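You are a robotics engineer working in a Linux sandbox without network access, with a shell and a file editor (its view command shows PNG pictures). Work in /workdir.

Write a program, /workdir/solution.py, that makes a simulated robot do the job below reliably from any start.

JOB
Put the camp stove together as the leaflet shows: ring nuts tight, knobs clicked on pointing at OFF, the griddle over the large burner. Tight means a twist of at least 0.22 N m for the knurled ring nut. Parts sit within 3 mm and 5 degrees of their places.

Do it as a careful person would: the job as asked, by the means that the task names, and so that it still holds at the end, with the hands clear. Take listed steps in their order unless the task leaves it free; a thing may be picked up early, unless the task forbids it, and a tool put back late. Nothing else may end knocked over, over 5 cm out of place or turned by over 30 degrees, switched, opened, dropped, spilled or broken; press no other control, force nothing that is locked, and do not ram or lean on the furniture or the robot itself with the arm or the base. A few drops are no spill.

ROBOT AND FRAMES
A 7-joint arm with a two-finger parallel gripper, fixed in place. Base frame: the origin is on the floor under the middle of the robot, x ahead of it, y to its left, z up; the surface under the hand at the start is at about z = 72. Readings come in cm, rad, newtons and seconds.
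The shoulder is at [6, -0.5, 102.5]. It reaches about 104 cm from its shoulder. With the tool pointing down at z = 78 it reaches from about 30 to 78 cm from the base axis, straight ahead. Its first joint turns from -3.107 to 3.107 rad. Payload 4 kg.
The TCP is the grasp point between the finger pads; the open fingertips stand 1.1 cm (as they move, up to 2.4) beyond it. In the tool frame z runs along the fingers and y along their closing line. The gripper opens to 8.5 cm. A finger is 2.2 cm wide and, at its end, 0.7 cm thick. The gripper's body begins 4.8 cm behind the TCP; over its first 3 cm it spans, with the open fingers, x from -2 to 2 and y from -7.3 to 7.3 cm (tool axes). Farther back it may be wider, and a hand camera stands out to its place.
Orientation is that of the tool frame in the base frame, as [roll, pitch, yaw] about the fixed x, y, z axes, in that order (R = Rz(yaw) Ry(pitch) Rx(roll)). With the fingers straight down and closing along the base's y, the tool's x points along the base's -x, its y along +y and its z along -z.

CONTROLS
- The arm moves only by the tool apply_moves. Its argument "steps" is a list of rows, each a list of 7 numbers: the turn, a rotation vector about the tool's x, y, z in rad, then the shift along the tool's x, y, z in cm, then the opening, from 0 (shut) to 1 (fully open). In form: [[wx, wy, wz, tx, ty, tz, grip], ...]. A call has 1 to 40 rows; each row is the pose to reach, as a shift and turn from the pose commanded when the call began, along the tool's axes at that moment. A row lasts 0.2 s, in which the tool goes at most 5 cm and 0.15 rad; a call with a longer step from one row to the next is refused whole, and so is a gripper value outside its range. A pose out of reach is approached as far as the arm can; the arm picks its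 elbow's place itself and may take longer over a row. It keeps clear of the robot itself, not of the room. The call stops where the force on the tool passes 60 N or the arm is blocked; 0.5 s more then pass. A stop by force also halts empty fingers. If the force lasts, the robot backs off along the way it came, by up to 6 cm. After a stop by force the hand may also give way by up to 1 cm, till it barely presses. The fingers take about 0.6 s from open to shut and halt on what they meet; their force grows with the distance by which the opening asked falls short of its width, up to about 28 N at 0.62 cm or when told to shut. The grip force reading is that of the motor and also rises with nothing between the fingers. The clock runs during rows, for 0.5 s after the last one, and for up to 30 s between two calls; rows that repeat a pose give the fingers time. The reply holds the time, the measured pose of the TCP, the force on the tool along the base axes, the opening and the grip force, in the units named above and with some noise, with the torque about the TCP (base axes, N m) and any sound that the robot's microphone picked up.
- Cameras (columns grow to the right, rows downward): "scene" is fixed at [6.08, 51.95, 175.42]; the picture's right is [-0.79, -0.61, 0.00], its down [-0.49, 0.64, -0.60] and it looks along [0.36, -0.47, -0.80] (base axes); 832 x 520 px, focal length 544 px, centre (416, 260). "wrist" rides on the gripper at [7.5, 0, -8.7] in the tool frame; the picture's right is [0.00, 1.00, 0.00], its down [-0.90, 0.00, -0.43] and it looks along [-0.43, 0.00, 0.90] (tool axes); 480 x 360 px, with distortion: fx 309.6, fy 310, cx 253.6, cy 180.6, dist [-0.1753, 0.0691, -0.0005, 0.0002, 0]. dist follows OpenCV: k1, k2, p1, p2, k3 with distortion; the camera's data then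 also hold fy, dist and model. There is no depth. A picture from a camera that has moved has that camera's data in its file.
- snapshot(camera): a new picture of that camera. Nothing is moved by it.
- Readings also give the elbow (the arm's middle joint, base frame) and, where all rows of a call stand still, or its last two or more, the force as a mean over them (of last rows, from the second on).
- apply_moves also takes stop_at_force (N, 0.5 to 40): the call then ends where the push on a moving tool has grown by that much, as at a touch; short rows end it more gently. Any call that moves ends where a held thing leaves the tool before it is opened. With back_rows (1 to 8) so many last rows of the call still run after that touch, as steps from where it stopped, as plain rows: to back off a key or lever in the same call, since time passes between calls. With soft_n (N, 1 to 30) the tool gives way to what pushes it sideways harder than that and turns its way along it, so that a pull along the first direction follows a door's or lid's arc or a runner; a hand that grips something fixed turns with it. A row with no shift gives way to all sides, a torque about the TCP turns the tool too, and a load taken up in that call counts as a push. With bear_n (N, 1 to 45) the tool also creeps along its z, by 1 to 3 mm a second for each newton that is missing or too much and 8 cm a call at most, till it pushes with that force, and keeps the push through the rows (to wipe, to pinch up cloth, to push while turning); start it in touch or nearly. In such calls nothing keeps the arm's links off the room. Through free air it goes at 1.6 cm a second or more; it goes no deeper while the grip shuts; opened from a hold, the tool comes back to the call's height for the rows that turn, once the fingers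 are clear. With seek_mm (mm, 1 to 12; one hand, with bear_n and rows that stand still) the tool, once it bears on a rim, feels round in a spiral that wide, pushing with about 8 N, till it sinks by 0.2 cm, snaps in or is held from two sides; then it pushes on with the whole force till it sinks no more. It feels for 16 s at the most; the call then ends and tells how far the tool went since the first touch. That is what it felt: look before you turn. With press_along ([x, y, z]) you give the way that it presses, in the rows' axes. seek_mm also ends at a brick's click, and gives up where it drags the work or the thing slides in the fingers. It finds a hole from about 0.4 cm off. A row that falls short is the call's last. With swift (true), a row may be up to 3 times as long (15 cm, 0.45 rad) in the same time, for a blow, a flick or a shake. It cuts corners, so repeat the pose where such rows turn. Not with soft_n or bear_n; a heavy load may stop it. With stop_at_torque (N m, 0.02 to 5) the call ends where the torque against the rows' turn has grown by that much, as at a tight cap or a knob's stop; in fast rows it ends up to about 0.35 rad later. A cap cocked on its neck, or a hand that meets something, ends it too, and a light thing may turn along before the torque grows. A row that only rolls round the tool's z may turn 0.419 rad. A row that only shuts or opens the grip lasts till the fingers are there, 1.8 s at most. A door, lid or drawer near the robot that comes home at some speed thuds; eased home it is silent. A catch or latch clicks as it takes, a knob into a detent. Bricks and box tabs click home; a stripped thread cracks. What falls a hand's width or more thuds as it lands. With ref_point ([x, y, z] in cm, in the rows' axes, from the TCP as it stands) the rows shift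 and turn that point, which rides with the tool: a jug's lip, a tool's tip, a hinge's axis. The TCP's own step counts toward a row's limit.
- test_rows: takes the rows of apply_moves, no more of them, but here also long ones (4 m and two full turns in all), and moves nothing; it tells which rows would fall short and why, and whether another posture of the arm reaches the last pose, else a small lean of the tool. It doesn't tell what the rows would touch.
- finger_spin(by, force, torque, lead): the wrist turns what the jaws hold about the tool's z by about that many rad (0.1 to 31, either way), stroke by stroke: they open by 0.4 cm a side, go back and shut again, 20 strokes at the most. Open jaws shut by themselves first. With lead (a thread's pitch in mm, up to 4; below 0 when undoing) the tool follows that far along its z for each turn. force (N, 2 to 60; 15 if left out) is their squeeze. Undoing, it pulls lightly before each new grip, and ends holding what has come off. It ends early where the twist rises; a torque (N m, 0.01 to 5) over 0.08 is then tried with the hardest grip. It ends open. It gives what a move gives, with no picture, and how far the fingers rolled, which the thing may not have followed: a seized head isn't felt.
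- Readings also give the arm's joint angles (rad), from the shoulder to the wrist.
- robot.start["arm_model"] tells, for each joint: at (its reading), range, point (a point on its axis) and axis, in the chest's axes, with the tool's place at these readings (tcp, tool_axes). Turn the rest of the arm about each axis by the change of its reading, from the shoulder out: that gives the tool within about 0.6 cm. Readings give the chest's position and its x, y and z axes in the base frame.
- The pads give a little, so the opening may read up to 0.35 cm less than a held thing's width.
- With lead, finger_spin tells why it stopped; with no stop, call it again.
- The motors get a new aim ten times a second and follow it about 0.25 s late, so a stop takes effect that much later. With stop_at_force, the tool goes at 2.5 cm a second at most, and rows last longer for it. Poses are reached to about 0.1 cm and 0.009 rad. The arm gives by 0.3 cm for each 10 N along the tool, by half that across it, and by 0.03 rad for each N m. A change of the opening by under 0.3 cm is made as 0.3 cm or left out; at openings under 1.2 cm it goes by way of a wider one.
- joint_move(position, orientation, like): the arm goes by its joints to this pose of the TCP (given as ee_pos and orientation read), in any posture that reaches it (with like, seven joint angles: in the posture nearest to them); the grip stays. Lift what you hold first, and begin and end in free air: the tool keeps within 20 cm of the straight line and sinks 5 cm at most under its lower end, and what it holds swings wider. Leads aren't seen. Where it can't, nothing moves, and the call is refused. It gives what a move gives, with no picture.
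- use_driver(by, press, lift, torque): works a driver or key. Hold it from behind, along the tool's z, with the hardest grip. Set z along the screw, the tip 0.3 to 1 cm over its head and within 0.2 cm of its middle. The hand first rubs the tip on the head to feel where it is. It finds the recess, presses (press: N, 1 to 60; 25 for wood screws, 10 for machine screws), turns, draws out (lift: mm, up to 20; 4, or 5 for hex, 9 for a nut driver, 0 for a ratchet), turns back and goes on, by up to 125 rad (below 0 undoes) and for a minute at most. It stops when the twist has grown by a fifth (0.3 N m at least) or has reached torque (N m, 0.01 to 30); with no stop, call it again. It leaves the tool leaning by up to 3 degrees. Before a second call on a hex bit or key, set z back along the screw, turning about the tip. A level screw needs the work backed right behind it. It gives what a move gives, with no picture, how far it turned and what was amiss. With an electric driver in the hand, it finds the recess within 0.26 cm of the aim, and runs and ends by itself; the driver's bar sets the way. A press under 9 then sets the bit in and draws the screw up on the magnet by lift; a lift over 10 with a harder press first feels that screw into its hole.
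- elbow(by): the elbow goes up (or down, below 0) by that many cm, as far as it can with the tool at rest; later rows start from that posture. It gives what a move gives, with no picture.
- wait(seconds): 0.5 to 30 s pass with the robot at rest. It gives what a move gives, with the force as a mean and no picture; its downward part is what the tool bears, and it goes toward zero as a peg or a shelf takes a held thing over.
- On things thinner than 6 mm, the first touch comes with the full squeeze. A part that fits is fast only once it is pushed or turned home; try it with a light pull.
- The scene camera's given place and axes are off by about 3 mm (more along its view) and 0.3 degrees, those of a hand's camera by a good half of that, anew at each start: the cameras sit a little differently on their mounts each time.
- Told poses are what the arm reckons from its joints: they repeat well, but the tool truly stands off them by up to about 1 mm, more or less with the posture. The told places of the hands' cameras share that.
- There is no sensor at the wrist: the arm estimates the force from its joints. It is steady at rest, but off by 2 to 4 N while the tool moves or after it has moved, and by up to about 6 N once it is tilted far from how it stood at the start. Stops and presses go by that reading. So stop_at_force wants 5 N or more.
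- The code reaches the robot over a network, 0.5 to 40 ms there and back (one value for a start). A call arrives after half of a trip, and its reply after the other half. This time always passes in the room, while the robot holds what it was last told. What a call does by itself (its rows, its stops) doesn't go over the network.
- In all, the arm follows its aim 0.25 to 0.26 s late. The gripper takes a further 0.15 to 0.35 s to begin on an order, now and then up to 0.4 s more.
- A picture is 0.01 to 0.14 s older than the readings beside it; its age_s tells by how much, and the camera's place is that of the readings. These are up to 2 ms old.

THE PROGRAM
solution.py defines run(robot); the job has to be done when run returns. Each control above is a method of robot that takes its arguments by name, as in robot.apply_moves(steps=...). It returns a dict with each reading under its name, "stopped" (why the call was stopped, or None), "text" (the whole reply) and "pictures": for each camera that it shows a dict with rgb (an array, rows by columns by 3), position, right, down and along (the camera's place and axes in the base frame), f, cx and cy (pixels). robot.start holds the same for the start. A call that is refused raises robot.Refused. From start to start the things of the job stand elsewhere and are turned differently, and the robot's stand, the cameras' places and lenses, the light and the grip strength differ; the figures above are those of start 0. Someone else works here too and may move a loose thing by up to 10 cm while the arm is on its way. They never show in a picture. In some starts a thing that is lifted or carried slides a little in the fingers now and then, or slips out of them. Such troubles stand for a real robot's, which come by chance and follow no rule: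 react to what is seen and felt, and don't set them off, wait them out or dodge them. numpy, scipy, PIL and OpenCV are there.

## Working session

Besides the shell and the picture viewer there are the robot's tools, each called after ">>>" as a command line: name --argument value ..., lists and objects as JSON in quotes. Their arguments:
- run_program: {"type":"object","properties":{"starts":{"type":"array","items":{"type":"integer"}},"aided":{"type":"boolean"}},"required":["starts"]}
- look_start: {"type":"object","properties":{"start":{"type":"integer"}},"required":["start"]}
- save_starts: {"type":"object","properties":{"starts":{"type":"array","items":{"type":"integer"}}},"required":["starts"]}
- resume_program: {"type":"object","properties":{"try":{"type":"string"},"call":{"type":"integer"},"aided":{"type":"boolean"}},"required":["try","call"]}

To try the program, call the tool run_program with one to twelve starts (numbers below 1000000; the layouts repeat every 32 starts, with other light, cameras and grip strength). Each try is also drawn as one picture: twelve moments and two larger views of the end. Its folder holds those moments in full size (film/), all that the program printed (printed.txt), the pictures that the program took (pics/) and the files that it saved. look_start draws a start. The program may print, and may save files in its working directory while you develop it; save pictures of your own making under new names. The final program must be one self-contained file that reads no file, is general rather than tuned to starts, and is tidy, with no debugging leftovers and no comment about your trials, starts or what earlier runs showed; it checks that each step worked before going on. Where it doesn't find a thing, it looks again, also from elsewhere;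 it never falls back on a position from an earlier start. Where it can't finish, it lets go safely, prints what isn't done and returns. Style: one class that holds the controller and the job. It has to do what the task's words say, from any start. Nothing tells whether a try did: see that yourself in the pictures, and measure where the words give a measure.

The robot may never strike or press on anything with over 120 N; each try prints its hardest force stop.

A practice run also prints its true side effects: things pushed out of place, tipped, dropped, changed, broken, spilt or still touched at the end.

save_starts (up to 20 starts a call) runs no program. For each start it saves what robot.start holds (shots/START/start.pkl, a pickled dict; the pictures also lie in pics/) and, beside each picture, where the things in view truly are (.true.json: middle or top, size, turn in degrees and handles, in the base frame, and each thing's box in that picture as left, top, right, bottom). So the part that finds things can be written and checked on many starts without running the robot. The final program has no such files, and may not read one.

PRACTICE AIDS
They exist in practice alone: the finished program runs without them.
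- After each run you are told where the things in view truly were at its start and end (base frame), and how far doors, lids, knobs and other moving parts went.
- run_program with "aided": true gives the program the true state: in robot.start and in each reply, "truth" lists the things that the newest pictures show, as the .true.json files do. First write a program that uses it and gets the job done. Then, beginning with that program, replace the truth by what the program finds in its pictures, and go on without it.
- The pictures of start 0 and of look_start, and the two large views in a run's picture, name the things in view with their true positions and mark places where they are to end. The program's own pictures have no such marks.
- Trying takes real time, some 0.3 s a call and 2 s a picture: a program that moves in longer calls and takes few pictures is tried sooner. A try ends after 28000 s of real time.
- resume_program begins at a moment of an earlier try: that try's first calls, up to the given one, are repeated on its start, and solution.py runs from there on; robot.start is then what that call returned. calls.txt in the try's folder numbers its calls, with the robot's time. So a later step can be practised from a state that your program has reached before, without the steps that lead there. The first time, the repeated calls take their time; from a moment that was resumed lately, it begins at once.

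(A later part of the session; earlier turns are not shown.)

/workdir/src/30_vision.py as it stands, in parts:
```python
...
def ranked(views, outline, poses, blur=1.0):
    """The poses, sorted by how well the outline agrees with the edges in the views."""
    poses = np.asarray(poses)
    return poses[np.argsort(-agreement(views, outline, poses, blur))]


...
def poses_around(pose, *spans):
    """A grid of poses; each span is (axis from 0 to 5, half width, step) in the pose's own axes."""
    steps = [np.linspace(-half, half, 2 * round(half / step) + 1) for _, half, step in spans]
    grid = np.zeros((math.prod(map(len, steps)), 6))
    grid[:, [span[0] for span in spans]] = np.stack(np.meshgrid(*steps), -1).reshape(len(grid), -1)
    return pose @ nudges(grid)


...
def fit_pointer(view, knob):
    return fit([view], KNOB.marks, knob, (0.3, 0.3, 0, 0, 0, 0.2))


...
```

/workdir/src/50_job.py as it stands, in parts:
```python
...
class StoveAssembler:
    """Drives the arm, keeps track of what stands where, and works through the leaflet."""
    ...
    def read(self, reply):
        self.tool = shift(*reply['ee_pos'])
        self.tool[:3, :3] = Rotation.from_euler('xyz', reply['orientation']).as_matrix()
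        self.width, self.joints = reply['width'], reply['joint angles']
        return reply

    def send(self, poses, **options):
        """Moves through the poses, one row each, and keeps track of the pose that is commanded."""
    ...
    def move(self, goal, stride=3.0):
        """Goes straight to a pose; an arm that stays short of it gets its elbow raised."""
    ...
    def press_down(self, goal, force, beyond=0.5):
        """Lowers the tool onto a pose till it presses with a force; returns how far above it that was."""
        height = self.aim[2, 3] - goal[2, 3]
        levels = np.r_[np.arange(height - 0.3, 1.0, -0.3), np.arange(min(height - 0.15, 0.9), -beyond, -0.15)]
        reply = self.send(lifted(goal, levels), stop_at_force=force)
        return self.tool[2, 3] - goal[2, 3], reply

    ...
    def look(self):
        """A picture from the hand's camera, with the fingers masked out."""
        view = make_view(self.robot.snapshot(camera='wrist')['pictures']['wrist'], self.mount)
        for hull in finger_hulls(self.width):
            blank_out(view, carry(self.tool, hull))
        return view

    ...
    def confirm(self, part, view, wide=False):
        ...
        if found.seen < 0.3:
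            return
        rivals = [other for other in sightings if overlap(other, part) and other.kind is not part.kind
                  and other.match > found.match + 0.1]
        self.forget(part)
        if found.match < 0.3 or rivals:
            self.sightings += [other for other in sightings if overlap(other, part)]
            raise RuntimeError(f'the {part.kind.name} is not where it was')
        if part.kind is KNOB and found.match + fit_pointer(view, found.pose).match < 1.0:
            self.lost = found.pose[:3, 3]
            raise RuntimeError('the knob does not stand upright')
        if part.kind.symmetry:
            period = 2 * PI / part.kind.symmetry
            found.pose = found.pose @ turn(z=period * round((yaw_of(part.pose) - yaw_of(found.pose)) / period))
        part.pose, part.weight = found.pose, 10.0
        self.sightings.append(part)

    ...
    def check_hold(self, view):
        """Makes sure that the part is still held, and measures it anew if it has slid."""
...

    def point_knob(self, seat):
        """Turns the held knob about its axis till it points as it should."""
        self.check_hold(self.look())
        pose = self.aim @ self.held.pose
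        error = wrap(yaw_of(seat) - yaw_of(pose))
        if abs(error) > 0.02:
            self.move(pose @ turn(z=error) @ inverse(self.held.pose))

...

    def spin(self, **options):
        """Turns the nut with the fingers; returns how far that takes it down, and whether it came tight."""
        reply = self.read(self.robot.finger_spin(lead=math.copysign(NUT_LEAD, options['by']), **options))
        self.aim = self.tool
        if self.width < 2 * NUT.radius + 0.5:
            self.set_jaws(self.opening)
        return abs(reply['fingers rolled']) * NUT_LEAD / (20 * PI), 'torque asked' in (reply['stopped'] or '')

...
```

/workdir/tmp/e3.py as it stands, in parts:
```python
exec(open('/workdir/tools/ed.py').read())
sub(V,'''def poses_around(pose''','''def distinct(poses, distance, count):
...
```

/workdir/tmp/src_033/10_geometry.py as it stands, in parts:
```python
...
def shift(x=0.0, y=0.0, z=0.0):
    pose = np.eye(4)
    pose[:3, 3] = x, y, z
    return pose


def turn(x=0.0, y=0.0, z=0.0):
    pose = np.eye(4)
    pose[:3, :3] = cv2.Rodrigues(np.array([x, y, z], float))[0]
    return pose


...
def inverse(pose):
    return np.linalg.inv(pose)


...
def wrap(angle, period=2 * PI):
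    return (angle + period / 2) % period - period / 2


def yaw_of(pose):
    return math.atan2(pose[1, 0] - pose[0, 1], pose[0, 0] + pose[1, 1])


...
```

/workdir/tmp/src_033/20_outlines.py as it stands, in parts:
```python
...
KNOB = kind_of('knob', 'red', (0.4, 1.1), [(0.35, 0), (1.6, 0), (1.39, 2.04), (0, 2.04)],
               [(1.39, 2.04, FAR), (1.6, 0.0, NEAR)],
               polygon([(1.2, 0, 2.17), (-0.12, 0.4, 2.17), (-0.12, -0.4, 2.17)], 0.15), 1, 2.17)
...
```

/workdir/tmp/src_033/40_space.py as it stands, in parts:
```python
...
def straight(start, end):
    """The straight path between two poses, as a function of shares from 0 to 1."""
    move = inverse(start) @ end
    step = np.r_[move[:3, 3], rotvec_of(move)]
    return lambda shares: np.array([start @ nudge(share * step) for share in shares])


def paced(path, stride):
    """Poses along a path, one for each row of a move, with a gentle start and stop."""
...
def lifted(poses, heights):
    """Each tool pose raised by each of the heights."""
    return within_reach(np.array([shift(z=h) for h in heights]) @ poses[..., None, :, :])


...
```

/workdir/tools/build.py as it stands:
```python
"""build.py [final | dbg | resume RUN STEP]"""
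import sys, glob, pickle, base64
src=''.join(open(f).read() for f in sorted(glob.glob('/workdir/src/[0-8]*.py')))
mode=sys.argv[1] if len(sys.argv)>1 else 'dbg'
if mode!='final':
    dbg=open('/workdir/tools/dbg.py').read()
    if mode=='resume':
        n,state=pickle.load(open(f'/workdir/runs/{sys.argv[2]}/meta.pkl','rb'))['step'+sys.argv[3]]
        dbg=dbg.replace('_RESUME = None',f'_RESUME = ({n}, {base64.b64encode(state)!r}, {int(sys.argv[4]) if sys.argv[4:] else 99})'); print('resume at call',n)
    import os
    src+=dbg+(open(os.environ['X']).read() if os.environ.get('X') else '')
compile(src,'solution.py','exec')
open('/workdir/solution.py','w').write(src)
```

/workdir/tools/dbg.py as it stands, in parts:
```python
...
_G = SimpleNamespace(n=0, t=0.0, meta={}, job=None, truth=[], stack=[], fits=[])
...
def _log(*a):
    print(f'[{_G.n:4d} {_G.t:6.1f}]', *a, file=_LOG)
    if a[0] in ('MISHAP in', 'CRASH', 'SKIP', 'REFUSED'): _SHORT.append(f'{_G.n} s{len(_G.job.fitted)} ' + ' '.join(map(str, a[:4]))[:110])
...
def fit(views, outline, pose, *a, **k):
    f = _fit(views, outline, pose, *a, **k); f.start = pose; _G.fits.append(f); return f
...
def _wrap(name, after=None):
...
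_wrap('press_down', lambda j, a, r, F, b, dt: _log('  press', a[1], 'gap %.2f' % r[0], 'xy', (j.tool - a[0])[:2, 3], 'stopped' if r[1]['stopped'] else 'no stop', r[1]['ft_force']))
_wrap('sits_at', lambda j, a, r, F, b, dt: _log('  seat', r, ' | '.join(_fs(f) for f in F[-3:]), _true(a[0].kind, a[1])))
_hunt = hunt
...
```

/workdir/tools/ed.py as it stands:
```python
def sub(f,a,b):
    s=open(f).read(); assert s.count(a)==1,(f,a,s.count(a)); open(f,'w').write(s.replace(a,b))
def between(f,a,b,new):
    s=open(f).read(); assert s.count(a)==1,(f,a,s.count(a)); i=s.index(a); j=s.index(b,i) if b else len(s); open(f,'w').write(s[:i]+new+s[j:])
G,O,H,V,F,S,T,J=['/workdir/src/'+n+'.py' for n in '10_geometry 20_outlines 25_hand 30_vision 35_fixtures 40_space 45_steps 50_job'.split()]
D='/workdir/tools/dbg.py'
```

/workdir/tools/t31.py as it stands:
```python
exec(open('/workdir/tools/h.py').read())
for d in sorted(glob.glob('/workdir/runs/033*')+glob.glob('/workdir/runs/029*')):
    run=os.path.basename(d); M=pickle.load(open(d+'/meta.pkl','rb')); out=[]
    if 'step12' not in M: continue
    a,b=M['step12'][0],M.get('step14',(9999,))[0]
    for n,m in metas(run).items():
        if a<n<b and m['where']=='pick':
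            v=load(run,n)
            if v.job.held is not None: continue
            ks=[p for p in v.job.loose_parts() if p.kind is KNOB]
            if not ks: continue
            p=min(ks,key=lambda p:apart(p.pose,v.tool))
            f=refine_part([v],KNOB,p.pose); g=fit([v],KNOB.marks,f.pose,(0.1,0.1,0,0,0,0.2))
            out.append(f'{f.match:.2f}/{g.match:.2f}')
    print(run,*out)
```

View /workdir/tmp/a.png

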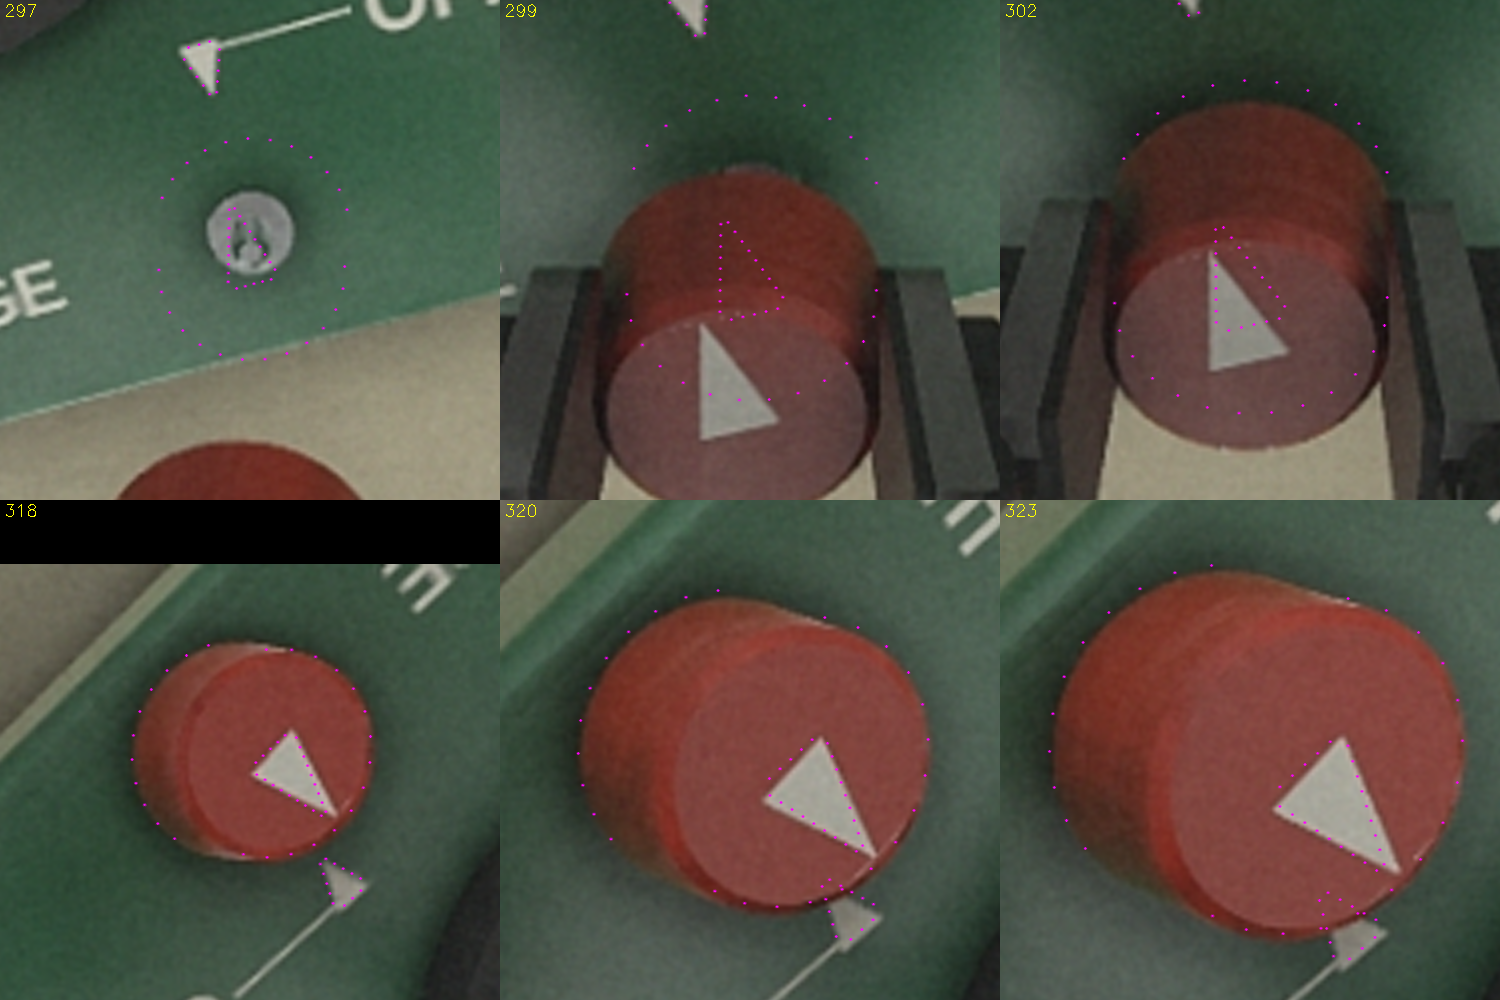

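```bash
cd /workdir && for f in runs/0[23]*/log.txt; do awk -v f=$f '/STEP/{k=($0~/knob/); if(k)printf "\n%s:",f} k&&/  press/{s=$0; sub(/.*press /,"",s); sub(/ xy.*\] (stopped|no stop)/,"",s); printf " | %s",s}' $f; done | sed 's/runs.//; s/.log.txt//' | grep "6.0 gap \(0.[3-9]\|1\)" | cut -c1-330; echo; cat runs/0[23]*/log.txt | grep -c "HEARD snap"
```

```text
023_start145: | 6.0 gap 1.13 [0.0, 0.1, 1.3] | 6.0 gap 1.14 [-0.9, -0.5, 0.8] | 6.0 gap 1.12 [-0.9, -0.9, -0.6] | 6.0 gap 1.12 [0.2, 0.4, 0.4] | 6.0 gap 1.10 [-0.9, -0.5, 0.3] | 6.0 gap 1.10 [-1.2, -0.9, 1.6] | 6.0 gap 1.01 [-0.2, 0.2, 2.0] | 6.0 gap 1.10 [-0.8, -1.3, 1.4] | 6.0 gap 0.05 [-0.3, -0.4, 4.6] | 6.0 gap 0.98 [-0.7, 0
026_start5: | 6.0 gap 1.33 [0.6, 0.7, 0.3] | 6.0 gap 0.12 [-1.1, 1.9, 0.4] | 28.0 gap -0.11 [-0.2, 0.4, 2.7]
033_start156: | 6.0 gap 1.08 [1.7, 0.6, 1.8] | 6.0 gap 1.09 [1.1, 1.3, 2.3] | 6.0 gap 1.05 [0.1, 0.8, 2.4] | 6.0 gap 1.08 [0.6, 0.5, 3.8] | 6.0 gap 1.05 [0.6, -0.1, 3.5] | 6.0 gap 1.06 [-0.1, 0.0, 2.6] | 6.0 gap 1.02 [-1.2, 0.3, 1.4] | 6.0 gap 1.08 [0.1, 0.1, 1.6] | 6.0 gap -0.02 [0.6, 0.0, 2.8] | 6.0 gap -0.06 [0.9, 0.2, 3.8] |
037_start160: | 6.0 gap 0.32 [1.4, 1.1, 2.4] | 28.0 gap 0.01 [1.6, 0.1, 1.3]
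037_start165: | 6.0 gap 0.35 [2.3, -3.0, -1.9] | 28.0 gap 0.06 [-0.5, -9.4, 24.5]
037_start167: | 6.0 gap 0.66 [1.0, -1.4, 1.4] | 28.0 gap -0.27 [0.9, -10.7, 22.7]

140
```

```bash
cd /workdir && for f in runs/0[23]*/log.txt; do awk -v f=$f '/STEP/{k=($0~/knob/); if(k)printf "\n%s:",f} k&&/  press/{s=$0; sub(/.*press /,"",s); sub(/ xy.*/,"",s); sub(/.0 gap/,":",s); printf " %s",s; if($0~/no stop/)printf "n"}' $f; done | sed 's/runs.//; s/.log.txt//; s/start//; s/: \([0-9-]\)/:\1/g' | awk 'NF{a[NR%3]=substr($0,1,170); printf "%s%s",substr($0,1,170),(NR%3?"  | ":"\n")}'; echo; sed -n '/STEP 12/,/STEP 14/p' runs/037_start165/log.txt | cut -c1-180
```

```text
020_115:6:0.10 28:-0.38n  | 020_115:6:0.13 28:-0.32n
020_123:6:0.13 28:-0.51n  | 020_123:6:0.29 28:-0.46n  | 022_129:6:0.23 28:-0.17
022_129:6:0.11 28:-0.20  | 022_130:6:0.11 28:-0.01  | 022_130:6:0.09 28:0.02
022_131:6:0.27 28:-0.47n  | 022_131:6:0.13 28:-0.48n  | 022_132:6:0.12 28:-0.16n
022_132:6:0.11 28:-0.29n  | 022_133:6:0.02 28:-0.42n  | 022_133:6:0.10 28:-0.31n
022_134:6:0.19 28:0.07  | 022_134:6:0.13 28:0.01  | 022_136:6:0.12 28:-0.13
022_136:6:0.10 28:-0.03  | 023_137:6:0.01 28:-0.13n  | 023_137:6:0.20 28:0.08
023_138:6:0.11 28:-0.04n  | 023_138:6:0.16 28:0.04  | 023_139:6:0.19 28:0.02
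023_139:6:0.12 28:-0.01  | 023_140:6:0.21 28:-0.32n  | 023_140:6:0.16 28:-0.38n
023_141:6:0.16 28:0.05  | 023_141:6:0.14 28:0.01  | 023_142:6:0.14 28:-0.47n
023_142:6:0.21 28:-0.04  | 023_143:6:0.19 28:-0.25n  | 023_143:6:0.11 28:-0.24n
023_144:6:0.25 28:-0.25n  | 023_144:6:0.05 28:-0.23n  | 023_145:6:0.12 28:-0.01
023_145:6:1.13 6:1.14 6:1.12 6:1.12 6:1.10 6:1.10 6:1.01 6:1.10 6:0.05 6:0.98 6:0.98 6:0.99 6:1.04 6:0.96 6:0.96 6:0.97 6:1.04 6:-0.04n 6:1.07 6:1.09 6:1.08 6:1.08 6:1.03  | 023_146:6:0.10 28:-0.18n  | 023_146:6:0.20 28:-0.26n
025_12:6:0.10 28:-0.08n  | 025_12:6:0.15 28:-0.27n  | 025_13:6:0.22 28:0.07
025_13:6:-0.14n 6:0.06 28:-0.08 6:-0.02  | 025_15:6:0.18 28:-0.30n  | 025_15:6:0.14 28:-0.28n 6:-0.13n
025_2:6:0.11 28:-0.26n  | 025_2:6:0.09 28:-0.11n  | 026_1:6:0.19 28:-0.36n
026_1:6:0.14 28:-0.43n  | 026_10:6:0.09 28:-0.03n  | 026_10:6:0.16 28:0.02
026_11:6:0.18 28:-0.25n  | 026_11:6:0.10 28:-0.33n  | 026_14:6:0.13 28:-0.07
026_14:6:0.14 28:0.02  | 026_16:6:0.18 28:0.00n  | 026_16:6:0.20 28:-0.16n
026_3:6:0.12 28:-0.03  | 026_3:6:0.25 28:0.10  | 026_5:6:1.33 6:0.12 28:-0.11
026_5:6:0.12 28:-0.37n  | 026_6:6:0.15 28:0.03  | 026_6:6:0.12 28:-0.01
026_7:6:0.12 28:-0.33n  | 026_7:6:0.11 28:-0.41n  | 026_9:6:0.15 28:-0.07
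026_9:6:0.12 28:-0.02  | 027_1:6:0.19 28:-0.42n  | 027_1:6:0.10 28:-0.31n
027_10:6:0.09 28:-0.03n  | 027_10:6:0.12 28:-0.00n  | 027_18:6:0.09 28:-0.04n
027_18:6:0.13 28:-0.17  | 027_20:6:0.13 28:-0.41n  | 027_20:6:0.26 28:-0.42n
027_8:6:0.18 28:0.03  | 027_8:6:0.14 28:0.01  | 028_1:6:0.25 28:-0.38n
028_1:6:0.09 28:-0.40n  | 028_17:6:0.13 28:-0.46n  | 028_17:6:0.09 28:-0.37n
028_18:6:0.13 28:-0.14  | 028_18:6:0.17 28:-0.17n  | 028_20:6:0.15 28:-0.40n
028_20:6:0.13 28:-0.32n  | 029_147:6:0.03 28:-0.13n  | 029_147:6:0.08 28:-0.12n
029_148:6:0.12 28:-0.39n  | 029_148:6:0.14 28:-0.35n  | 029_149:6:0.27 28:0.15
029_149:6:0.07 28:-0.06  | 029_150:6:0.14 28:-0.47n  | 029_150:6:0.13 28:-0.39n
029_151:6:0.15 28:-0.11  | 029_151:6:0.13 28:-0.18n  | 029_152:6:0.13 28:-0.43n
029_152:6:-0.03 28:-0.48n  | 029_153:6:0.15 28:-0.32n  | 029_153:6:0.13 28:-0.31n
029_154:6:0.13 28:-0.04  | 029_154:6:0.09 28:-0.05n  | 033_148:6:0.17 28:-0.36n
033_148:6:0.12 28:-0.37n  | 033_156:6:0.23 28:0.08  | 033_156:6:1.08 6:1.09 6:1.05 6:1.08 6:1.05 6:1.06 6:1.02 6:1.08 6:-0.02 6:-0.06n 6:0.75 6:0.82 6:1.10 6:0.52 6:1.11 6:0.71 6:1.08 6:1.15 6:0.07n
033_2004:6:0.11 28:-0.17  | 033_2004:6:0.14 28:-0.05  | 033_2020:6:0.19 28:0.05n
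033_2020:6:0.13 28:-0.02  | 033_2035:6:0.13 28:0.01n  | 033_2035:6:0.15 28:-0.19n
033_2041:6:0.13 28:-0.31n  | 033_2041:6:0.11 28:-0.46n  | 033_2047:6:0.04 28:-0.52n
033_2047:6:0.07 28:-0.40n  | 034_156:  | 035_156:
036_156:6:0.16 28:0.02  | 036_156:6:0.13 28:0.04  | 036_3:6:-0.11n 6:-0.06n 6:0.20 28:0.07
036_3:6:0.06n 6:0.15n 6:0.09 28:-0.03  | 037_157:6:0.12 28:-0.04n  | 037_157:6:0.17 28:0.00n
037_158:6:0.12 28:-0.39n  | 037_158:6:0.08 28:-0.38n  | 037_159:6:0.07 28:-0.25n
037_159:6:0.02 28:-0.13  | 037_160:6:0.09 28:-0.05  | 037_160:6:0.32 28:0.01
037_161:6:0.12 28:0.02  | 037_161:6:0.14 28:0.03  | 037_162:6:0.15 28:-0.00
037_162:6:0.21 28:-0.11n  | 037_163:6:0.04 28:0.06  | 037_163:6:0.12 28:-0.07
037_164:6:0.08 28:-0.15n  | 037_164:6:0.04 28:-0.20n  | 037_165:6:0.17 28:0.03
037_165:6:0.35 28:0.06n  | 037_166:6:0.12 28:-0.04  | 037_166:6:0.07 28:-0.09
037_167:6:0.66 28:-0.27n  | 037_167:6:0.11 28:-0.19  | 037_168:6:0.11 28:-0.29n
037_168:6:0.15 28:-0.31n  | 
[ 279  788.4] STEP 12 knob
[ 279  788.4]   plan r57 az18 roll-1.83 lean[-0. -0.] room 5.00 cpu 0.1
[ 281  791.9]   confirm m0.87 s1.00 [ 0.03 -0.    0.  ] [ 0.  0. -0.] 
[ 281  791.9]   plan r57 az18 roll-1.83 lean[-0. -0.] room 5.00 cpu 0.1
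[ 283  793.8]   confirm m0.78 s1.00 [-0.01 -0.01  0.  ] [0.  0.  0.6] 
[ 288  800.0]   picked w 3.0 [0.73, 0.78] vs plan [-0.06  0.01 -0.  ] [0.  0.1 0.8] free [-0.04 -0.03 -0.1 ] [ 0.6  0.9 -0.1]
[ 290  808.4]   hold SLID m0.74 | m0.73 | m0.91 [ 0.19 -0.07 -0.11] [-0.9 -0.8  3.6] w 2.97 
[ 290  808.4]   follow r45 az68 roll0.38 lean[0. 0.] m0.71 s0.40 [ 0.01  0.08 -0.  ] [ 0.  0. -0.] | m0.95 s1.00 [-0.    0.05  0.  ] [0. 0. 0.]
[ 292  810.2]   hold  m0.77 | m0.77 | m0.92 [-0.  0.  0.] [-0.   0.   0.7] w 2.97 
[ 294  814.0]   press 6.0 gap 0.17 xy [-0.    0.01] stopped [0.7, 0.7, 1.4]
[ 295  814.0]   hold  m0.78 | m0.75 | m0.93 [ 0. -0.  0.] [-0. -0. -0.] w 2.97 
[ 296  817.0] HEARD snap put_on/snap_on/press_down
[ 296  817.0]   press 28.0 gap 0.03 xy [-0.03 -0.03] stopped [1.6, -1.0, 0.8]
[ 298  819.8] STEP 13 knob
[ 298  819.8]   plan r56 az95 roll0.38 lean[-0.  0.] room 2.88 cpu 0.2
[ 300  822.1]   confirm m0.88 s1.00 [-0.01 -0.04  0.  ] [0.  0.  1.9] 
[ 300  822.1]   plan r56 az95 roll0.41 lean[-0. -0.] room 2.91 cpu 0.2
[ 302  824.7]   confirm m0.81 s1.00 [ 0.01 -0.    0.  ] [0.  0.  1.3] 
[ 307  830.8]   picked w 2.91 [0.74, 0.77] vs plan [-0.05 -0.16 -0.  ] [-0.1  0.1 -0.9] free [-0.07 -0.02 -0.13] [0.2 0.4 0. ]
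[ 309  836.0]   hold  m0.81 | m0.81 | m0.92 [0. 0. 0.] [-0.   0.   0.7] w 2.91 
[ 309  836.0]   follow r42 az59 roll0.04 lean[ 0. -0.] m0.70 s0.56 [-0.07  0.1  -0.01] [0. 0. 0.] | m0.92 s1.00 [-0.03  0.05  0.  ] [0. 0. 0.]
[ 311  837.7]   hold  m0.79 | m0.80 | m0.91 [0. 0. 0.] [ 0.  -0.  -0.1] w 2.91 
[ 313  840.8]   press 6.0 gap 0.35 xy [ 0.03 -0.08] stopped [2.3, -3.0, -1.9]
[ 314  840.8]   hold  m0.83 | m0.84 | m0.92 [0. 0. 0.] [-0. -0. -0.] w 2.91 
[ 315  843.7] HEARD snap put_on/snap_on/press_down
[ 315  843.7]   press 28.0 gap 0.06 xy [ 0.02 -0.03] no stop [-0.5, -9.4, 24.5]
[ 318  848.5] STEP 14 griddle
```

```bash
cd /workdir && cat > tools/x_knob.py <<'E'

_all = leaflet_steps()
leaflet_steps = lambda: [_all[12], _all[13]]
_snap = StoveAssembler.snap_on
def _ang(self, seat):
    v = self.look(); f = fit_pointer(v, self.tool @ self.held.pose); f = fit_pointer(v, f.pose)
    t = min((t for t in _G.truth if 'knob' in t['name']), key=lambda t: np.hypot(*(np.array(t['centre'][:2]) - seat[:2, 3])), default={})
    return 'seen %.1f m%.2f' % (math.degrees(wrap(yaw_of(f.pose) - yaw_of(seat))), f.match), t.get('yaw'), t.get('centre'), _G.last['ft_force'], _G.last['torque'], self.width
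def _sn(self, seat):
    _snap(self, seat)
    base = shift(z=(seat - self.aim @ self.held.pose)[2, 3]) @ self.aim; self.move(base, 1.0)
    _log('after snap', *_ang(self, seat))
    for a in (4, 8, 14, 0, -6, 0):
        self.send([base @ turn(z=-math.radians(a)) @ turn(z=0)] if abs(yaw_of(inverse(self.aim) @ base) - math.radians(a)) < 0.14 else paced(straight(self.aim, base @ turn(z=-math.radians(a))), 1.0))
        _log('turned', a, *_ang(self, seat))
    r = self.send(lifted(base, np.arange(1, 20) * 0.1), stop_at_force=35.0)
    _log('pulled', r['stopped'], r['ee_pos'], r.get('heard'), *_ang(self, seat))
    self.press_down(base, 28.0, 1.0)
    _log('pressed', *_ang(self, seat))
StoveAssembler.snap_on = _sn
E
X=tools/x_knob.py python3 tools/build.py dbg
```

```text
(no output)
```

>>> run_program --starts '[167]' --aided true

```text
start 167: the program ran to its end; ended at 374 s after 200 calls; force stops 0; side effects: none; picture: runs/038_start167/film.png
truly, at the start (base frame, cm): camp stove body middle [24.9, 44.5, 75.9], turned -47.0 degrees; drip bowl middle [57.8, 40.9, 72.7], turned -140.0 degrees; large burner cup middle [11.7, 33.0, 73.2], turned -160.0 degrees; large flame ring middle [43.2, 14.1, 72.7], turned 157.0 degrees; large burner top middle [26.8, 82.0, 72.6], turned -110.0 degrees; pan support middle [14.5, 71.1, 75.3], turned -52.0 degrees; drip bowl middle [67.3, 18.7, 72.7], turned 78.0 degrees; small burner cup middle [46.7, 43.4, 73.2], turned 51.0 degrees; small flame ring middle [52.4, 17.3, 72.7], turned -97.0 degrees; small burner top middle [29.3, 18.6, 72.6], turned -38.0 degrees; pan support middle [-3.7, 79.9, 75.3], turned -111.0 degrees; short wind shield middle [29.6, 62.7, 78.0], turned -30.0 degrees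; short wind shield middle [42.4, 55.3, 78.0], turned -30.0 degrees; long wind shield middle [38.1, 62.6, 78.0], turned -30.0 degrees; pitta griddle middle [4.4, 57.5, 73.8], turned -32.0 degrees; knurled ring nut middle [33.6, 23.9, 72.5], turned -80.0 degrees
truly, at the end (base frame, cm): camp stove body middle [24.7, 44.4, 75.9], turned -47.0 degrees; drip bowl middle [57.8, 40.9, 72.7], turned -140.0 degrees; large burner cup middle [11.7, 33.0, 73.2], turned -160.0 degrees; large flame ring middle [43.2, 14.1, 72.7], turned 157.0 degrees; large burner top middle [26.8, 82.0, 72.6], turned -110.0 degrees; pan support middle [14.5, 71.1, 75.3], turned -52.0 degrees; drip bowl middle [67.3, 18.7, 72.7], turned 78.0 degrees; small burner cup middle [46.7, 43.4, 73.2], turned 51.0 degrees; small flame ring middle [52.4, 17.3, 72.7], turned -97.0 degrees; small burner top middle [29.3, 18.6, 72.6], turned -38.0 degrees; pan support middle [-3.7, 79.9, 75.3], turned -111.0 degrees; short wind shield middle [29.6, 62.7, 78.0], turned -30.0 degrees; short wind shield middle [42.4, 55.3, 78.0], turned -30.0 degrees; long wind shield middle [38.1, 62.6, 78.0], turned -30.0 degrees; pitta griddle middle [4.4, 57.5, 73.8], turned -32.0 degrees; knurled ring nut middle [33.6, 23.9, 72.5], turned -80.0 degrees
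101 s1 MISHAP in put_on : the arm fell short of a pose
102 s1 MISHAP in recover : a move was stopped: stopped in row 6: the held thing left the tool; the commanded pose is 
fitted 2, 2 notes
```

```bash
cd /workdir && sed -n '/STEP 0/,$p' runs/038_start167/log.txt | grep -v "confirm\|plan\|elbow\|OUT OF" | cut -c1-250
```

```text
[  40   96.8] STEP 0 knob
[  51  132.6]   hold SLID m0.93 | m0.93 | m0.99 [ 0.01  0.1  -0.03] [-0.4  0.2  0.8] w 3.0 
[  51  132.6]   follow r42 az75 roll1.01 lean[-0. -0.] m0.86 s0.38 [ 0.02 -0.02  0.  ] [0. 0. 0.] | m0.98 s1.00 [0.02 0.01 0.  ] [0. 0. 0.]
[  53  134.3]   hold  m0.88 | m0.89 | m0.99 [-0.  0.  0.] [-0.  0. -0.] w 3.0 TRUE d[0.03 0.03 0.08] tilt 1 yaw -47.0/43
[  55  138.0]   press 6.0 gap 0.10 xy [-0.02  0.01] stopped [0.3, -1.9, 1.0]
[  56  138.0]   hold  m0.92 | m0.92 | m0.99 [-0.  0.  0.] [-0.  0.  0.] w 3.0 TRUE d[0.05 0.03 0.02] tilt 1 yaw -47.0/43
[  57  140.5] HEARD snap put_on/snap_on/press_down
[  57  140.5]   press 28.0 gap -0.05 xy [ 0.03 -0.01] no stop [-1.0, -5.9, 24.1]
[  59  141.2] after snap seen 0.4 m0.98 -47.0 [16.2, 41.8, 78.4] [-1.0, -5.8, 24.2] [0.0, -0.05, 0.02] 3.0
[  61  141.9] turned 4 seen 0.1 m0.97 -47.0 [16.2, 41.8, 78.4] [-1.5, -3.9, 21.8] [-0.01, -0.08, -0.06] 3.03
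[  63  142.7] turned 8 seen 1.8 m0.24 -47.0 [16.2, 41.8, 78.4] [-0.1, -3.9, 19.9] [-0.05, 0.1, -0.01] 3.03
[  65  143.4] turned 14 seen 12.7 m0.25 -47.0 [16.2, 41.8, 78.4] [-0.5, -0.5, 13.6] [-0.08, -0.02, 0.05] 3.0
[  67  144.7] turned 0 seen -0.6 m0.95 -47.0 [16.2, 41.8, 78.4] [1.9, -0.6, 5.7] [0.15, 0.09, 0.31] 3.07
[  69  145.4] turned -6 seen 0.1 m0.97 -47.0 [16.2, 41.8, 78.4] [3.3, -0.7, -2.4] [0.18, -0.02, 0.08] 3.03
[  70  146.2] HEARD pop put_on
[  71  146.2] turned 0 seen 6.6 m0.96 -40.0 [16.1, 41.8, 78.8] [3.1, -3.5, 1.9] [0.08, 0.07, -0.07] 3.03
[  73  150.5] pulled None [16.19, 41.75, 82.37] None seen 6.8 m0.97 -40.0 [16.1, 41.9, 80.6] [-1.0, -1.3, 1.3] [0.16, -0.15, 0.02] 3.03
[  74  154.2]   press 28.0 gap -0.20 xy [ 0.05 -0.05] no stop [2.4, -6.4, 14.4]
[  75  154.2] pressed seen 6.8 m0.95 -40.0 [16.1, 41.8, 78.5] [2.4, -6.4, 14.4] [0.19, 0.05, 0.06] 3.03
[  78  158.4] STEP 1 knob
[  90  178.7]   hold SLID m0.92 | m0.87 | m0.99 [-0.07  0.16  0.1 ] [ 1.1  0.2 -1. ] w 3.03 TRUE d[-4.3   4.77 -7.96] tilt 0 yaw -40.0/42
[  90  178.7]   follow r40 az69 roll-2.02 lean[-0. -0.] m0.85 s0.43 [0.01 0.02 0.01] [ 0.   0.  -0.1] | m0.94 s1.00 [0.   0.02 0.  ] [0. 0. 0.]
[  92  180.4]   hold  m0.92 | m0.92 | m0.99 [0. 0. 0.] [ 0. -0. -0.] w 3.03 TRUE d[-5.45  5.81 -1.87] tilt 0 yaw -40.0/43
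[  94  184.1]   press 6.0 gap 0.17 xy [ 0.02 -0.05] stopped [0.4, -2.3, 2.0]
[  95  184.1]   hold  m0.93 | m0.93 | m0.98 [ 0. -0.  0.] [0. 0. 0.] w 3.03 TRUE d[-5.46  5.91 -0.05] tilt 0 yaw -40.0/43
[  96  186.8] HEARD snap put_on/snap_on/press_down
[  96  186.8]   press 28.0 gap -0.40 xy [-0.06  0.06] no stop [-2.6, -6.8, 24.2]
[ 101  191.6] MISHAP in put_on : the arm fell short of a pose | ['m0.93 s0.86 [ 9.22 40.83 75.78] [ 0.3 -0.9 44.2]', 'm0.98 s1.00 [ 0.02 -0.   -0.  ] [-0. -0.  0.]']
[ 101  191.6]    last None F [-2.0, 0.9, -9.6] T [0.48, -0.13, 0.01] w 3.07 miss [ 0.   -0.01  0.31] [-0.1  0.1 -0.1] q [1.363, 0.585, 0.267, 2.023, -0.239, 0.569, -1.738]
[ 102  193.1] SLIP knob tool [21.7, 35.89, 83.38] since grip 25.2 moved [ 29.22 -25.23   8.38]
[ 102  193.1] STOP apply_moves stopped in row 6: the held thing left the tool; the commanded pose is now the measured one w 1.92 F [-0.1, -1.0, 2.2]
[ 102  193.1] MISHAP in recover : a move was stopped: stopped in row 6: the held thing left the tool; the commanded pose is now the measured one | []
[ 102  193.1]    last stopped in row 6: the held thing left the tool; the commanded pose is now the measured one F [-0.1, -1.0, 2.2] T [0.14, -0.14, -0.03] w 1.92 miss [ 0.08 -0.02 -0.44] [-0.2 -0.3  0.1] q [1.379, 0.51, 0.295, 1.995, -0.211, 0.672, 
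[ 112  213.9]   stray hunt knob m0.65 t4 [21.34 35.89 78.41] 
[ 121  241.9]   stray hunt knob m0.60 t3 [21.3  35.85 78.34] 
[ 129  256.9] HEARD pop pick
[ 130  256.9]   rest r44 az40 roll0.09 lean[0. 3.] part tilt 0 cpu 0.4
[ 133  267.0]   press 6.0 gap -0.10 xy [-0.04 -0.02] no stop [-0.1, -1.7, 4.2]
[ 146  289.4]   stray hunt knob m0.70 t0 [39.71 28.46 73.02] 
[ 156  321.3]   stray hunt knob m0.78 t0 [39.72 28.43 73.02] 
[ 167  341.6]   hold  m0.86 | m0.86 | m0.98 [0. 0. 0.] [ 0.  -0.   0.9] w 2.92 
[ 167  341.6]   follow r39 az65 roll1.46 lean[0. 0.] m0.69 s0.40 [-0.07 -0.1  -0.  ] [ 0.  0. -0.] | m0.96 s1.00 [-0.09 -0.19  0.  ] [0. 0. 0.]
[ 169  343.3]   hold SLID m0.92 | m0.93 | m0.99 [0.02 0.12 0.01] [-0.9 -0.3  0.1] w 2.92 TRUE d[-5.19  5.81 -1.86] tilt 0 yaw -37.0/43
[ 171  344.2]   hold  m0.90 | m0.90 | m0.99 [ 0.  0. -0.] [ 0.  -0.  -0.1] w 2.92 TRUE d[-5.35  5.95 -1.88] tilt 0 yaw -37.0/43
[ 173  348.1]   press 6.0 gap 0.16 xy [-0.04  0.03] stopped [0.3, -0.1, 2.8]
[ 174  348.1]   hold  m0.92 | m0.92 | m0.99 [-0. -0. -0.] [ 0.  -0.  -0.2] w 2.92 TRUE d[-5.29  5.91 -0.05] tilt 0 yaw -37.0/43
[ 175  350.8] HEARD snap put_on/snap_on/press_down
[ 175  350.8]   press 28.0 gap -0.44 xy [0.   0.02] no stop [-2.8, -7.3, 23.3]
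[ 178  353.4] HEARD pop put_on
[ 180  354.3] after snap seen -0.3 m0.28 -37.0 [16.0, 41.8, 78.5] [-1.0, -1.5, 0.7] [0.26, -0.05, -0.07] 3.0
[ 182  355.0] turned 4 seen 1.9 m0.22 -37.0 [16.0, 41.8, 78.5] [-0.8, -2.4, -0.2] [0.39, -0.1, 0.01] 3.0
[ 184  355.8] turned 8 seen 7.3 m0.28 -37.0 [16.0, 41.8, 78.5] [-0.7, -3.2, 0.7] [0.52, -0.1, 0.08] 3.0
[ 186  356.5] turned 14 seen 16.1 m0.21 -37.0 [16.0, 41.8, 78.5] [0.4, -2.3, 1.7] [0.34, 0.02, 0.07] 3.0
[ 188  357.8] turned 0 seen -0.6 m0.25 -37.0 [16.0, 41.8, 78.5] [1.7, -1.3, 0.8] [0.32, 0.22, 0.04] 3.0
[ 190  358.6] turned -6 seen -5.6 m0.25 -37.0 [16.0, 41.8, 78.5] [1.5, -1.8, 2.0] [0.28, 0.2, 0.0] 3.0
[ 192  359.3] turned 0 seen 0.2 m0.29 -37.0 [16.0, 41.8, 78.5] [0.2, -0.9, 1.9] [0.11, 0.05, -0.02] 3.0
[ 194  363.6] pulled None [21.53, 35.81, 82.18] None seen 0.2 m0.25 -37.0 [16.0, 41.8, 78.5] [1.1, -0.1, 1.0] [-0.04, 0.2, 0.08] 3.0
[ 195  367.1]   press 28.0 gap -0.35 xy [0.04 0.01] no stop [-0.3, -3.6, 14.8]
[ 196  367.1] pressed seen 0.9 m0.24 -37.0 [16.0, 41.8, 78.5] [-0.3, -3.6, 14.8] [-0.03, 0.2, 0.01] 3.0
[ 200  373.6] END fitted 2 cpu 89
```

```bash
cd /workdir && cat > tmp/e.py <<'E'
exec(open('/workdir/tools/ed.py').read())
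sub(V,'''    return fit([view], KNOB.marks, knob, (0.3, 0.3, 0, 0, 0, 0.2))
''','''    """Fits the pointer on a knob that may have turned a little from its pose."""
    poses = poses_around(knob, (0, 0.32, 0.08), (1, 0.32, 0.08), (5, 0.6, 0.05))
    return fit([view], KNOB.marks, ranked([view], KNOB.marks, poses, 1.5)[0], (0.3, 0.3, 0, 0, 0, 0.2))
''')
sub(J,"np.arange(min(height - 0.15, 0.9), -beyond, -0.15)]","np.arange(min(height - 0.15, 0.9), -beyond, -0.15), -beyond]")
between(J,"    def point_knob(","    def spin(",'''    def knob_error(self, seat):
        """Looks by how much the held knob has to turn to point as it should."""
        self.check_hold(self.look())
        return wrap(yaw_of(seat) - yaw_of(self.tool @ self.held.pose))

    def snap_on(self, seat):
        """Slides the knob down its spindle, points it and presses it till it clicks.

        A knob holds as it points when it clicks, so one that has turned meanwhile is drawn off again.
        """
        def home():
            return shift(z=(seat - self.aim @ self.held.pose)[2, 3]) @ self.aim

        for force in (28.0, 32.0, 36.0):
            self.press_down(home(), 20.0, -0.15)
            error = self.knob_error(seat)
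            if abs(error) > 0.02:
                self.move(self.aim @ self.held.pose @ turn(z=error) @ inverse(self.held.pose))
            heard = self.press_down(home(), force, force / 20)[1].get('heard')
            if abs(self.knob_error(seat)) < 0.06 and 'snap' in str(heard):
                return
            self.send(lifted(home(), np.arange(-3, 8) * 0.1))
        raise RuntimeError('the knob does not click on as it should')

''')
E
python3 tmp/e.py && sed -i 's/g=fit(\[v\],KNOB.marks,f.pose,(0.1,0.1,0,0,0,0.2))/g=fit_pointer(v,f.pose)/' tools/t31.py && python3 tools/t31.py | tail -7; grep -n "def between" -A6 tools/ed.py; sed -n '/def knob_error/,/def spin/p' src/50_job.py | tail -4
```

```text
033_start148 0.83/0.91 0.71/0.95 0.89/0.81 0.79/0.93
033_start156 0.83/0.90 0.61/0.94 0.71/0.92 0.70/0.95 0.48/0.45 0.41/0.40 0.47/0.40 0.29/0.43 0.36/0.23 0.31/0.17 0.44/0.27 0.39/0.31 0.32/0.20 0.54/0.21 0.39/0.35 0.41/0.32 0.40/0.32 0.43/0.22 0.81/0.94 0.78/0.97
033_start2004 0.78/0.68 0.74/0.84 0.88/0.68 0.77/0.73
033_start2020 0.91/0.97 0.77/0.98 0.91/0.95 0.82/0.97
033_start2035 0.83/0.77 0.67/0.83 0.87/0.79 0.80/0.77
033_start2041 0.84/0.68 0.70/0.97 0.88/0.69 0.78/0.87
033_start2047 0.75/0.91 0.71/0.94 0.88/0.77 0.81/0.91
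3:def between(f,a,b,new):
4-    s=open(f).read(); assert s.count(a)==1,(f,a,s.count(a)); i=s.index(a); j=s.index(b,i) if b else len(s); open(f,'w').write(s[:i]+new+s[j:])
5-G,O,H,V,F,S,T,J=['/workdir/src/'+n+'.py' for n in '10_geometry 20_outlines 25_hand 30_vision 35_fixtures 40_space 45_steps 50_job'.split()]
6-D='/workdir/tools/dbg.py'
            self.send(lifted(home(), np.arange(-3, 8) * 0.1))
        raise RuntimeError('the knob does not click on as it should')

    def spin(self, **options):
```

```bash
cd /workdir && cat > tmp/e.py <<'E'
exec(open('/workdir/tools/ed.py').read())
sub(J,"self.send(lifted(home(), np.arange(-3, 8) * 0.1))","self.move(lifted(home(), [0.6])[0], 0.2)")
sub(J,"fit_pointer(view, found.pose).match < 1.0","fit_pointer(view, found.pose).match < 1.15")
sub(D,"_wrap('sits_at'","_wrap('knob_error', lambda j, a, r, F, b, dt: _log('  knob error %.1f' % math.degrees(r), 'm%.2f' % F[-1].match))\n_wrap('sits_at'")
E
python3 tmp/e.py; cat > tools/x_knob2.py <<'E'

_all = leaflet_steps()
leaflet_steps = lambda: [_all[12], _all[13]]
_ke = StoveAssembler.knob_error
_G.done = set()
def _ke2(self, seat):
    e = _ke(self, seat); n = len(self.fitted)
    if n not in _G.done:
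        _G.done.add(n); return e + (0.085, -0.16)[n]
    return e
StoveAssembler.knob_error = _ke2
E
X=tools/x_knob2.py python3 tools/build.py dbg
```

```text
(no output)
```

>>> run_program --starts '[167,2004,165]' --aided true

```text
start 167: the program ran to its end; ended at 412 s after 206 calls; force stops 0; side effects: none; picture: runs/039_start167/film.png
truly, at the start (base frame, cm): camp stove body middle [24.9, 44.5, 75.9], turned -47.0 degrees; drip bowl middle [57.8, 40.9, 72.7], turned -140.0 degrees; large burner cup middle [11.7, 33.0, 73.2], turned -160.0 degrees; large flame ring middle [43.2, 14.1, 72.7], turned 157.0 degrees; large burner top middle [26.8, 82.0, 72.6], turned -110.0 degrees; pan support middle [14.5, 71.1, 75.3], turned -52.0 degrees; drip bowl middle [67.3, 18.7, 72.7], turned 78.0 degrees; small burner cup middle [46.7, 43.4, 73.2], turned 51.0 degrees; small flame ring middle [52.4, 17.3, 72.7], turned -97.0 degrees; small burner top middle [29.3, 18.6, 72.6], turned -38.0 degrees; pan support middle [-3.7, 79.9, 75.3], turned -111.0 degrees; short wind shield middle [29.6, 62.7, 78.0], turned -30.0 degrees; short wind shield middle [42.4, 55.3, 78.0], turned -30.0 degrees; long wind shield middle [38.1, 62.6, 78.0], turned -30.0 degrees; pitta griddle middle [4.4, 57.5, 73.8], turned -32.0 degrees; knurled ring nut middle [33.6, 23.9, 72.5], turned -80.0 degrees
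truly, at the end (base frame, cm): camp stove body middle [24.9, 44.4, 75.9], turned -47.0 degrees; drip bowl middle [57.8, 40.9, 72.7], turned -140.0 degrees; large burner cup middle [11.7, 33.0, 73.2], turned -160.0 degrees; large flame ring middle [43.2, 14.1, 72.7], turned 157.0 degrees; large burner top middle [26.8, 82.0, 72.6], turned -110.0 degrees; pan support middle [14.5, 71.1, 75.3], turned -52.0 degrees; drip bowl middle [67.3, 18.7, 72.7], turned 78.0 degrees; small burner cup middle [46.7, 43.4, 73.2], turned 51.0 degrees; small flame ring middle [52.4, 17.3, 72.7], turned -97.0 degrees; small burner top middle [29.3, 18.6, 72.6], turned -38.0 degrees; pan support middle [-3.7, 79.9, 75.3], turned -111.0 degrees; short wind shield middle [29.6, 62.7, 78.0], turned -30.0 degrees; short wind shield middle [42.4, 55.3, 78.0], turned -30.0 degrees; long wind shield middle [38.1, 62.6, 78.0], turned -30.0 degrees; pitta griddle middle [4.4, 57.5, 73.8], turned -32.0 degrees; knurled ring nut middle [33.6, 23.9, 72.5], turned -80.0 degrees
65 s0 MISHAP in put_on/snap_on : the arm fell short of a pose
149 s1 MISHAP in put_on/snap_on : the arm fell short of a pose
fitted 2, 2 notes

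start 2004: the program ran to its end; ended at 172 s after 105 calls; force stops 0; side effects: none; picture: runs/039_start2004/film.png
truly, at the start (base frame, cm): camp stove body middle [38.0, -3.5, 75.9], turned 86.0 degrees; drip bowl middle [59.6, -28.0, 72.7], turned -73.0 degrees; large burner cup middle [42.8, -57.5, 73.2], turned 9.0 degrees; large flame ring middle [36.2, -38.3, 72.7], turned 6.0 degrees; large burner top middle [44.8, 35.4, 72.6], turned -88.0 degrees; pan support middle [57.0, 18.5, 75.3], turned -90.0 degrees; drip bowl middle [56.9, -51.9, 72.7], turned 105.0 degrees; small burner cup middle [44.8, -34.9, 73.2], turned -76.0 degrees; small flame ring middle [33.7, -30.5, 72.7], turned -110.0 degrees; small burner top middle [33.9, -49.4, 72.6], turned -44.0 degrees; pan support middle [57.3, 34.7, 75.3], turned -120.0 degrees; short wind shield middle [60.0, 3.3, 78.0], turned -65.0 degrees; short wind shield middle [66.3, -10.1, 78.0], turned -65.0 degrees; long wind shield middle [66.9, -1.6, 78.0], turned -65.0 degrees; pitta griddle middle [40.5, 21.0, 73.8], turned -89.0 degrees; knurled ring nut middle [37.1, -24.1, 72.5], turned 26.0 degrees
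truly, at the end (base frame, cm): camp stove body middle [38.0, -3.5, 75.9], turned 86.0 degrees; drip bowl middle [59.6, -28.0, 72.7], turned -73.0 degrees; large burner cup middle [42.8, -57.5, 73.2], turned 9.0 degrees; large flame ring middle [36.2, -38.3, 72.7], turned 6.0 degrees; large burner top middle [44.8, 35.4, 72.6], turned -88.0 degrees; pan support middle [57.0, 18.5, 75.3], turned -90.0 degrees; drip bowl middle [56.9, -51.9, 72.7], turned 105.0 degrees; small burner cup middle [44.8, -34.9, 73.2], turned -76.0 degrees; small flame ring middle [33.7, -30.5, 72.7], turned -110.0 degrees; small burner top middle [33.9, -49.4, 72.6], turned -44.0 degrees; pan support middle [57.3, 34.7, 75.3], turned -120.0 degrees; short wind shield middle [60.0, 3.3, 78.0], turned -65.0 degrees; short wind shield middle [66.3, -10.1, 78.0], turned -65.0 degrees; long wind shield middle [66.9, -1.6, 78.0], turned -65.0 degrees; pitta griddle middle [40.5, 21.0, 73.8], turned -89.0 degrees; knurled ring nut middle [37.1, -24.1, 72.5], turned 26.0 degrees
fitted 2, 0 notes

start 165: the program ran to its end; ended at 180 s after 104 calls; force stops 0; side effects: none; picture: runs/039_start165/film.png
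truly, at the start (base frame, cm): camp stove body middle [31.5, 45.7, 75.9], turned -45.0 degrees; drip bowl middle [68.6, 12.0, 72.7], turned -18.0 degrees; large burner cup middle [44.5, 17.5, 73.2], turned -36.0 degrees; large flame ring middle [51.2, 22.5, 72.7], turned 145.0 degrees; large burner top middle [7.6, 50.5, 72.6], turned 140.0 degrees; pan support middle [35.4, 75.7, 75.3], turned -72.0 degrees; drip bowl middle [66.5, 35.3, 72.7], turned -66.0 degrees; small burner cup middle [31.3, 24.8, 73.2], turned 27.0 degrees; small flame ring middle [45.0, 29.5, 72.7], turned 165.0 degrees; small burner top middle [52.1, 12.7, 72.6], turned 13.0 degrees; pan support middle [20.0, 85.0, 75.3], turned 26.0 degrees; short wind shield middle [42.5, 55.2, 78.0], turned -40.0 degrees; short wind shield middle [53.9, 45.7, 78.0], turned -40.0 degrees; long wind shield middle [50.9, 53.7, 78.0], turned -40.0 degrees; pitta griddle middle [11.9, 62.5, 73.8], turned -46.0 degrees; knurled ring nut middle [38.7, 21.6, 72.5], turned 86.0 degrees
truly, at the end (base frame, cm): camp stove body middle [31.5, 45.7, 75.9], turned -45.0 degrees; drip bowl middle [68.6, 12.0, 72.7], turned -18.0 degrees; large burner cup middle [44.5, 17.5, 73.2], turned -36.0 degrees; large flame ring middle [51.2, 22.5, 72.7], turned 145.0 degrees; large burner top middle [7.6, 50.5, 72.6], turned 140.0 degrees; pan support middle [35.4, 75.7, 75.3], turned -72.0 degrees; drip bowl middle [66.5, 35.3, 72.7], turned -66.0 degrees; small burner cup middle [31.3, 24.8, 73.2], turned 27.0 degrees; small flame ring middle [45.0, 29.5, 72.7], turned 165.0 degrees; small burner top middle [52.1, 12.7, 72.6], turned 13.0 degrees; pan support middle [20.0, 85.0, 75.3], turned 26.0 degrees; short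 wind shield middle [42.5, 55.2, 78.0], turned -40.0 degrees; short wind shield middle [53.9, 45.7, 78.0], turned -40.0 degrees; long wind shield middle [50.9, 53.7, 78.0], turned -40.0 degrees; pitta griddle middle [11.9, 62.5, 73.8], turned -46.0 degrees; knurled ring nut middle [38.7, 21.6, 72.5], turned 86.0 degrees
fitted 2, 0 notes
```

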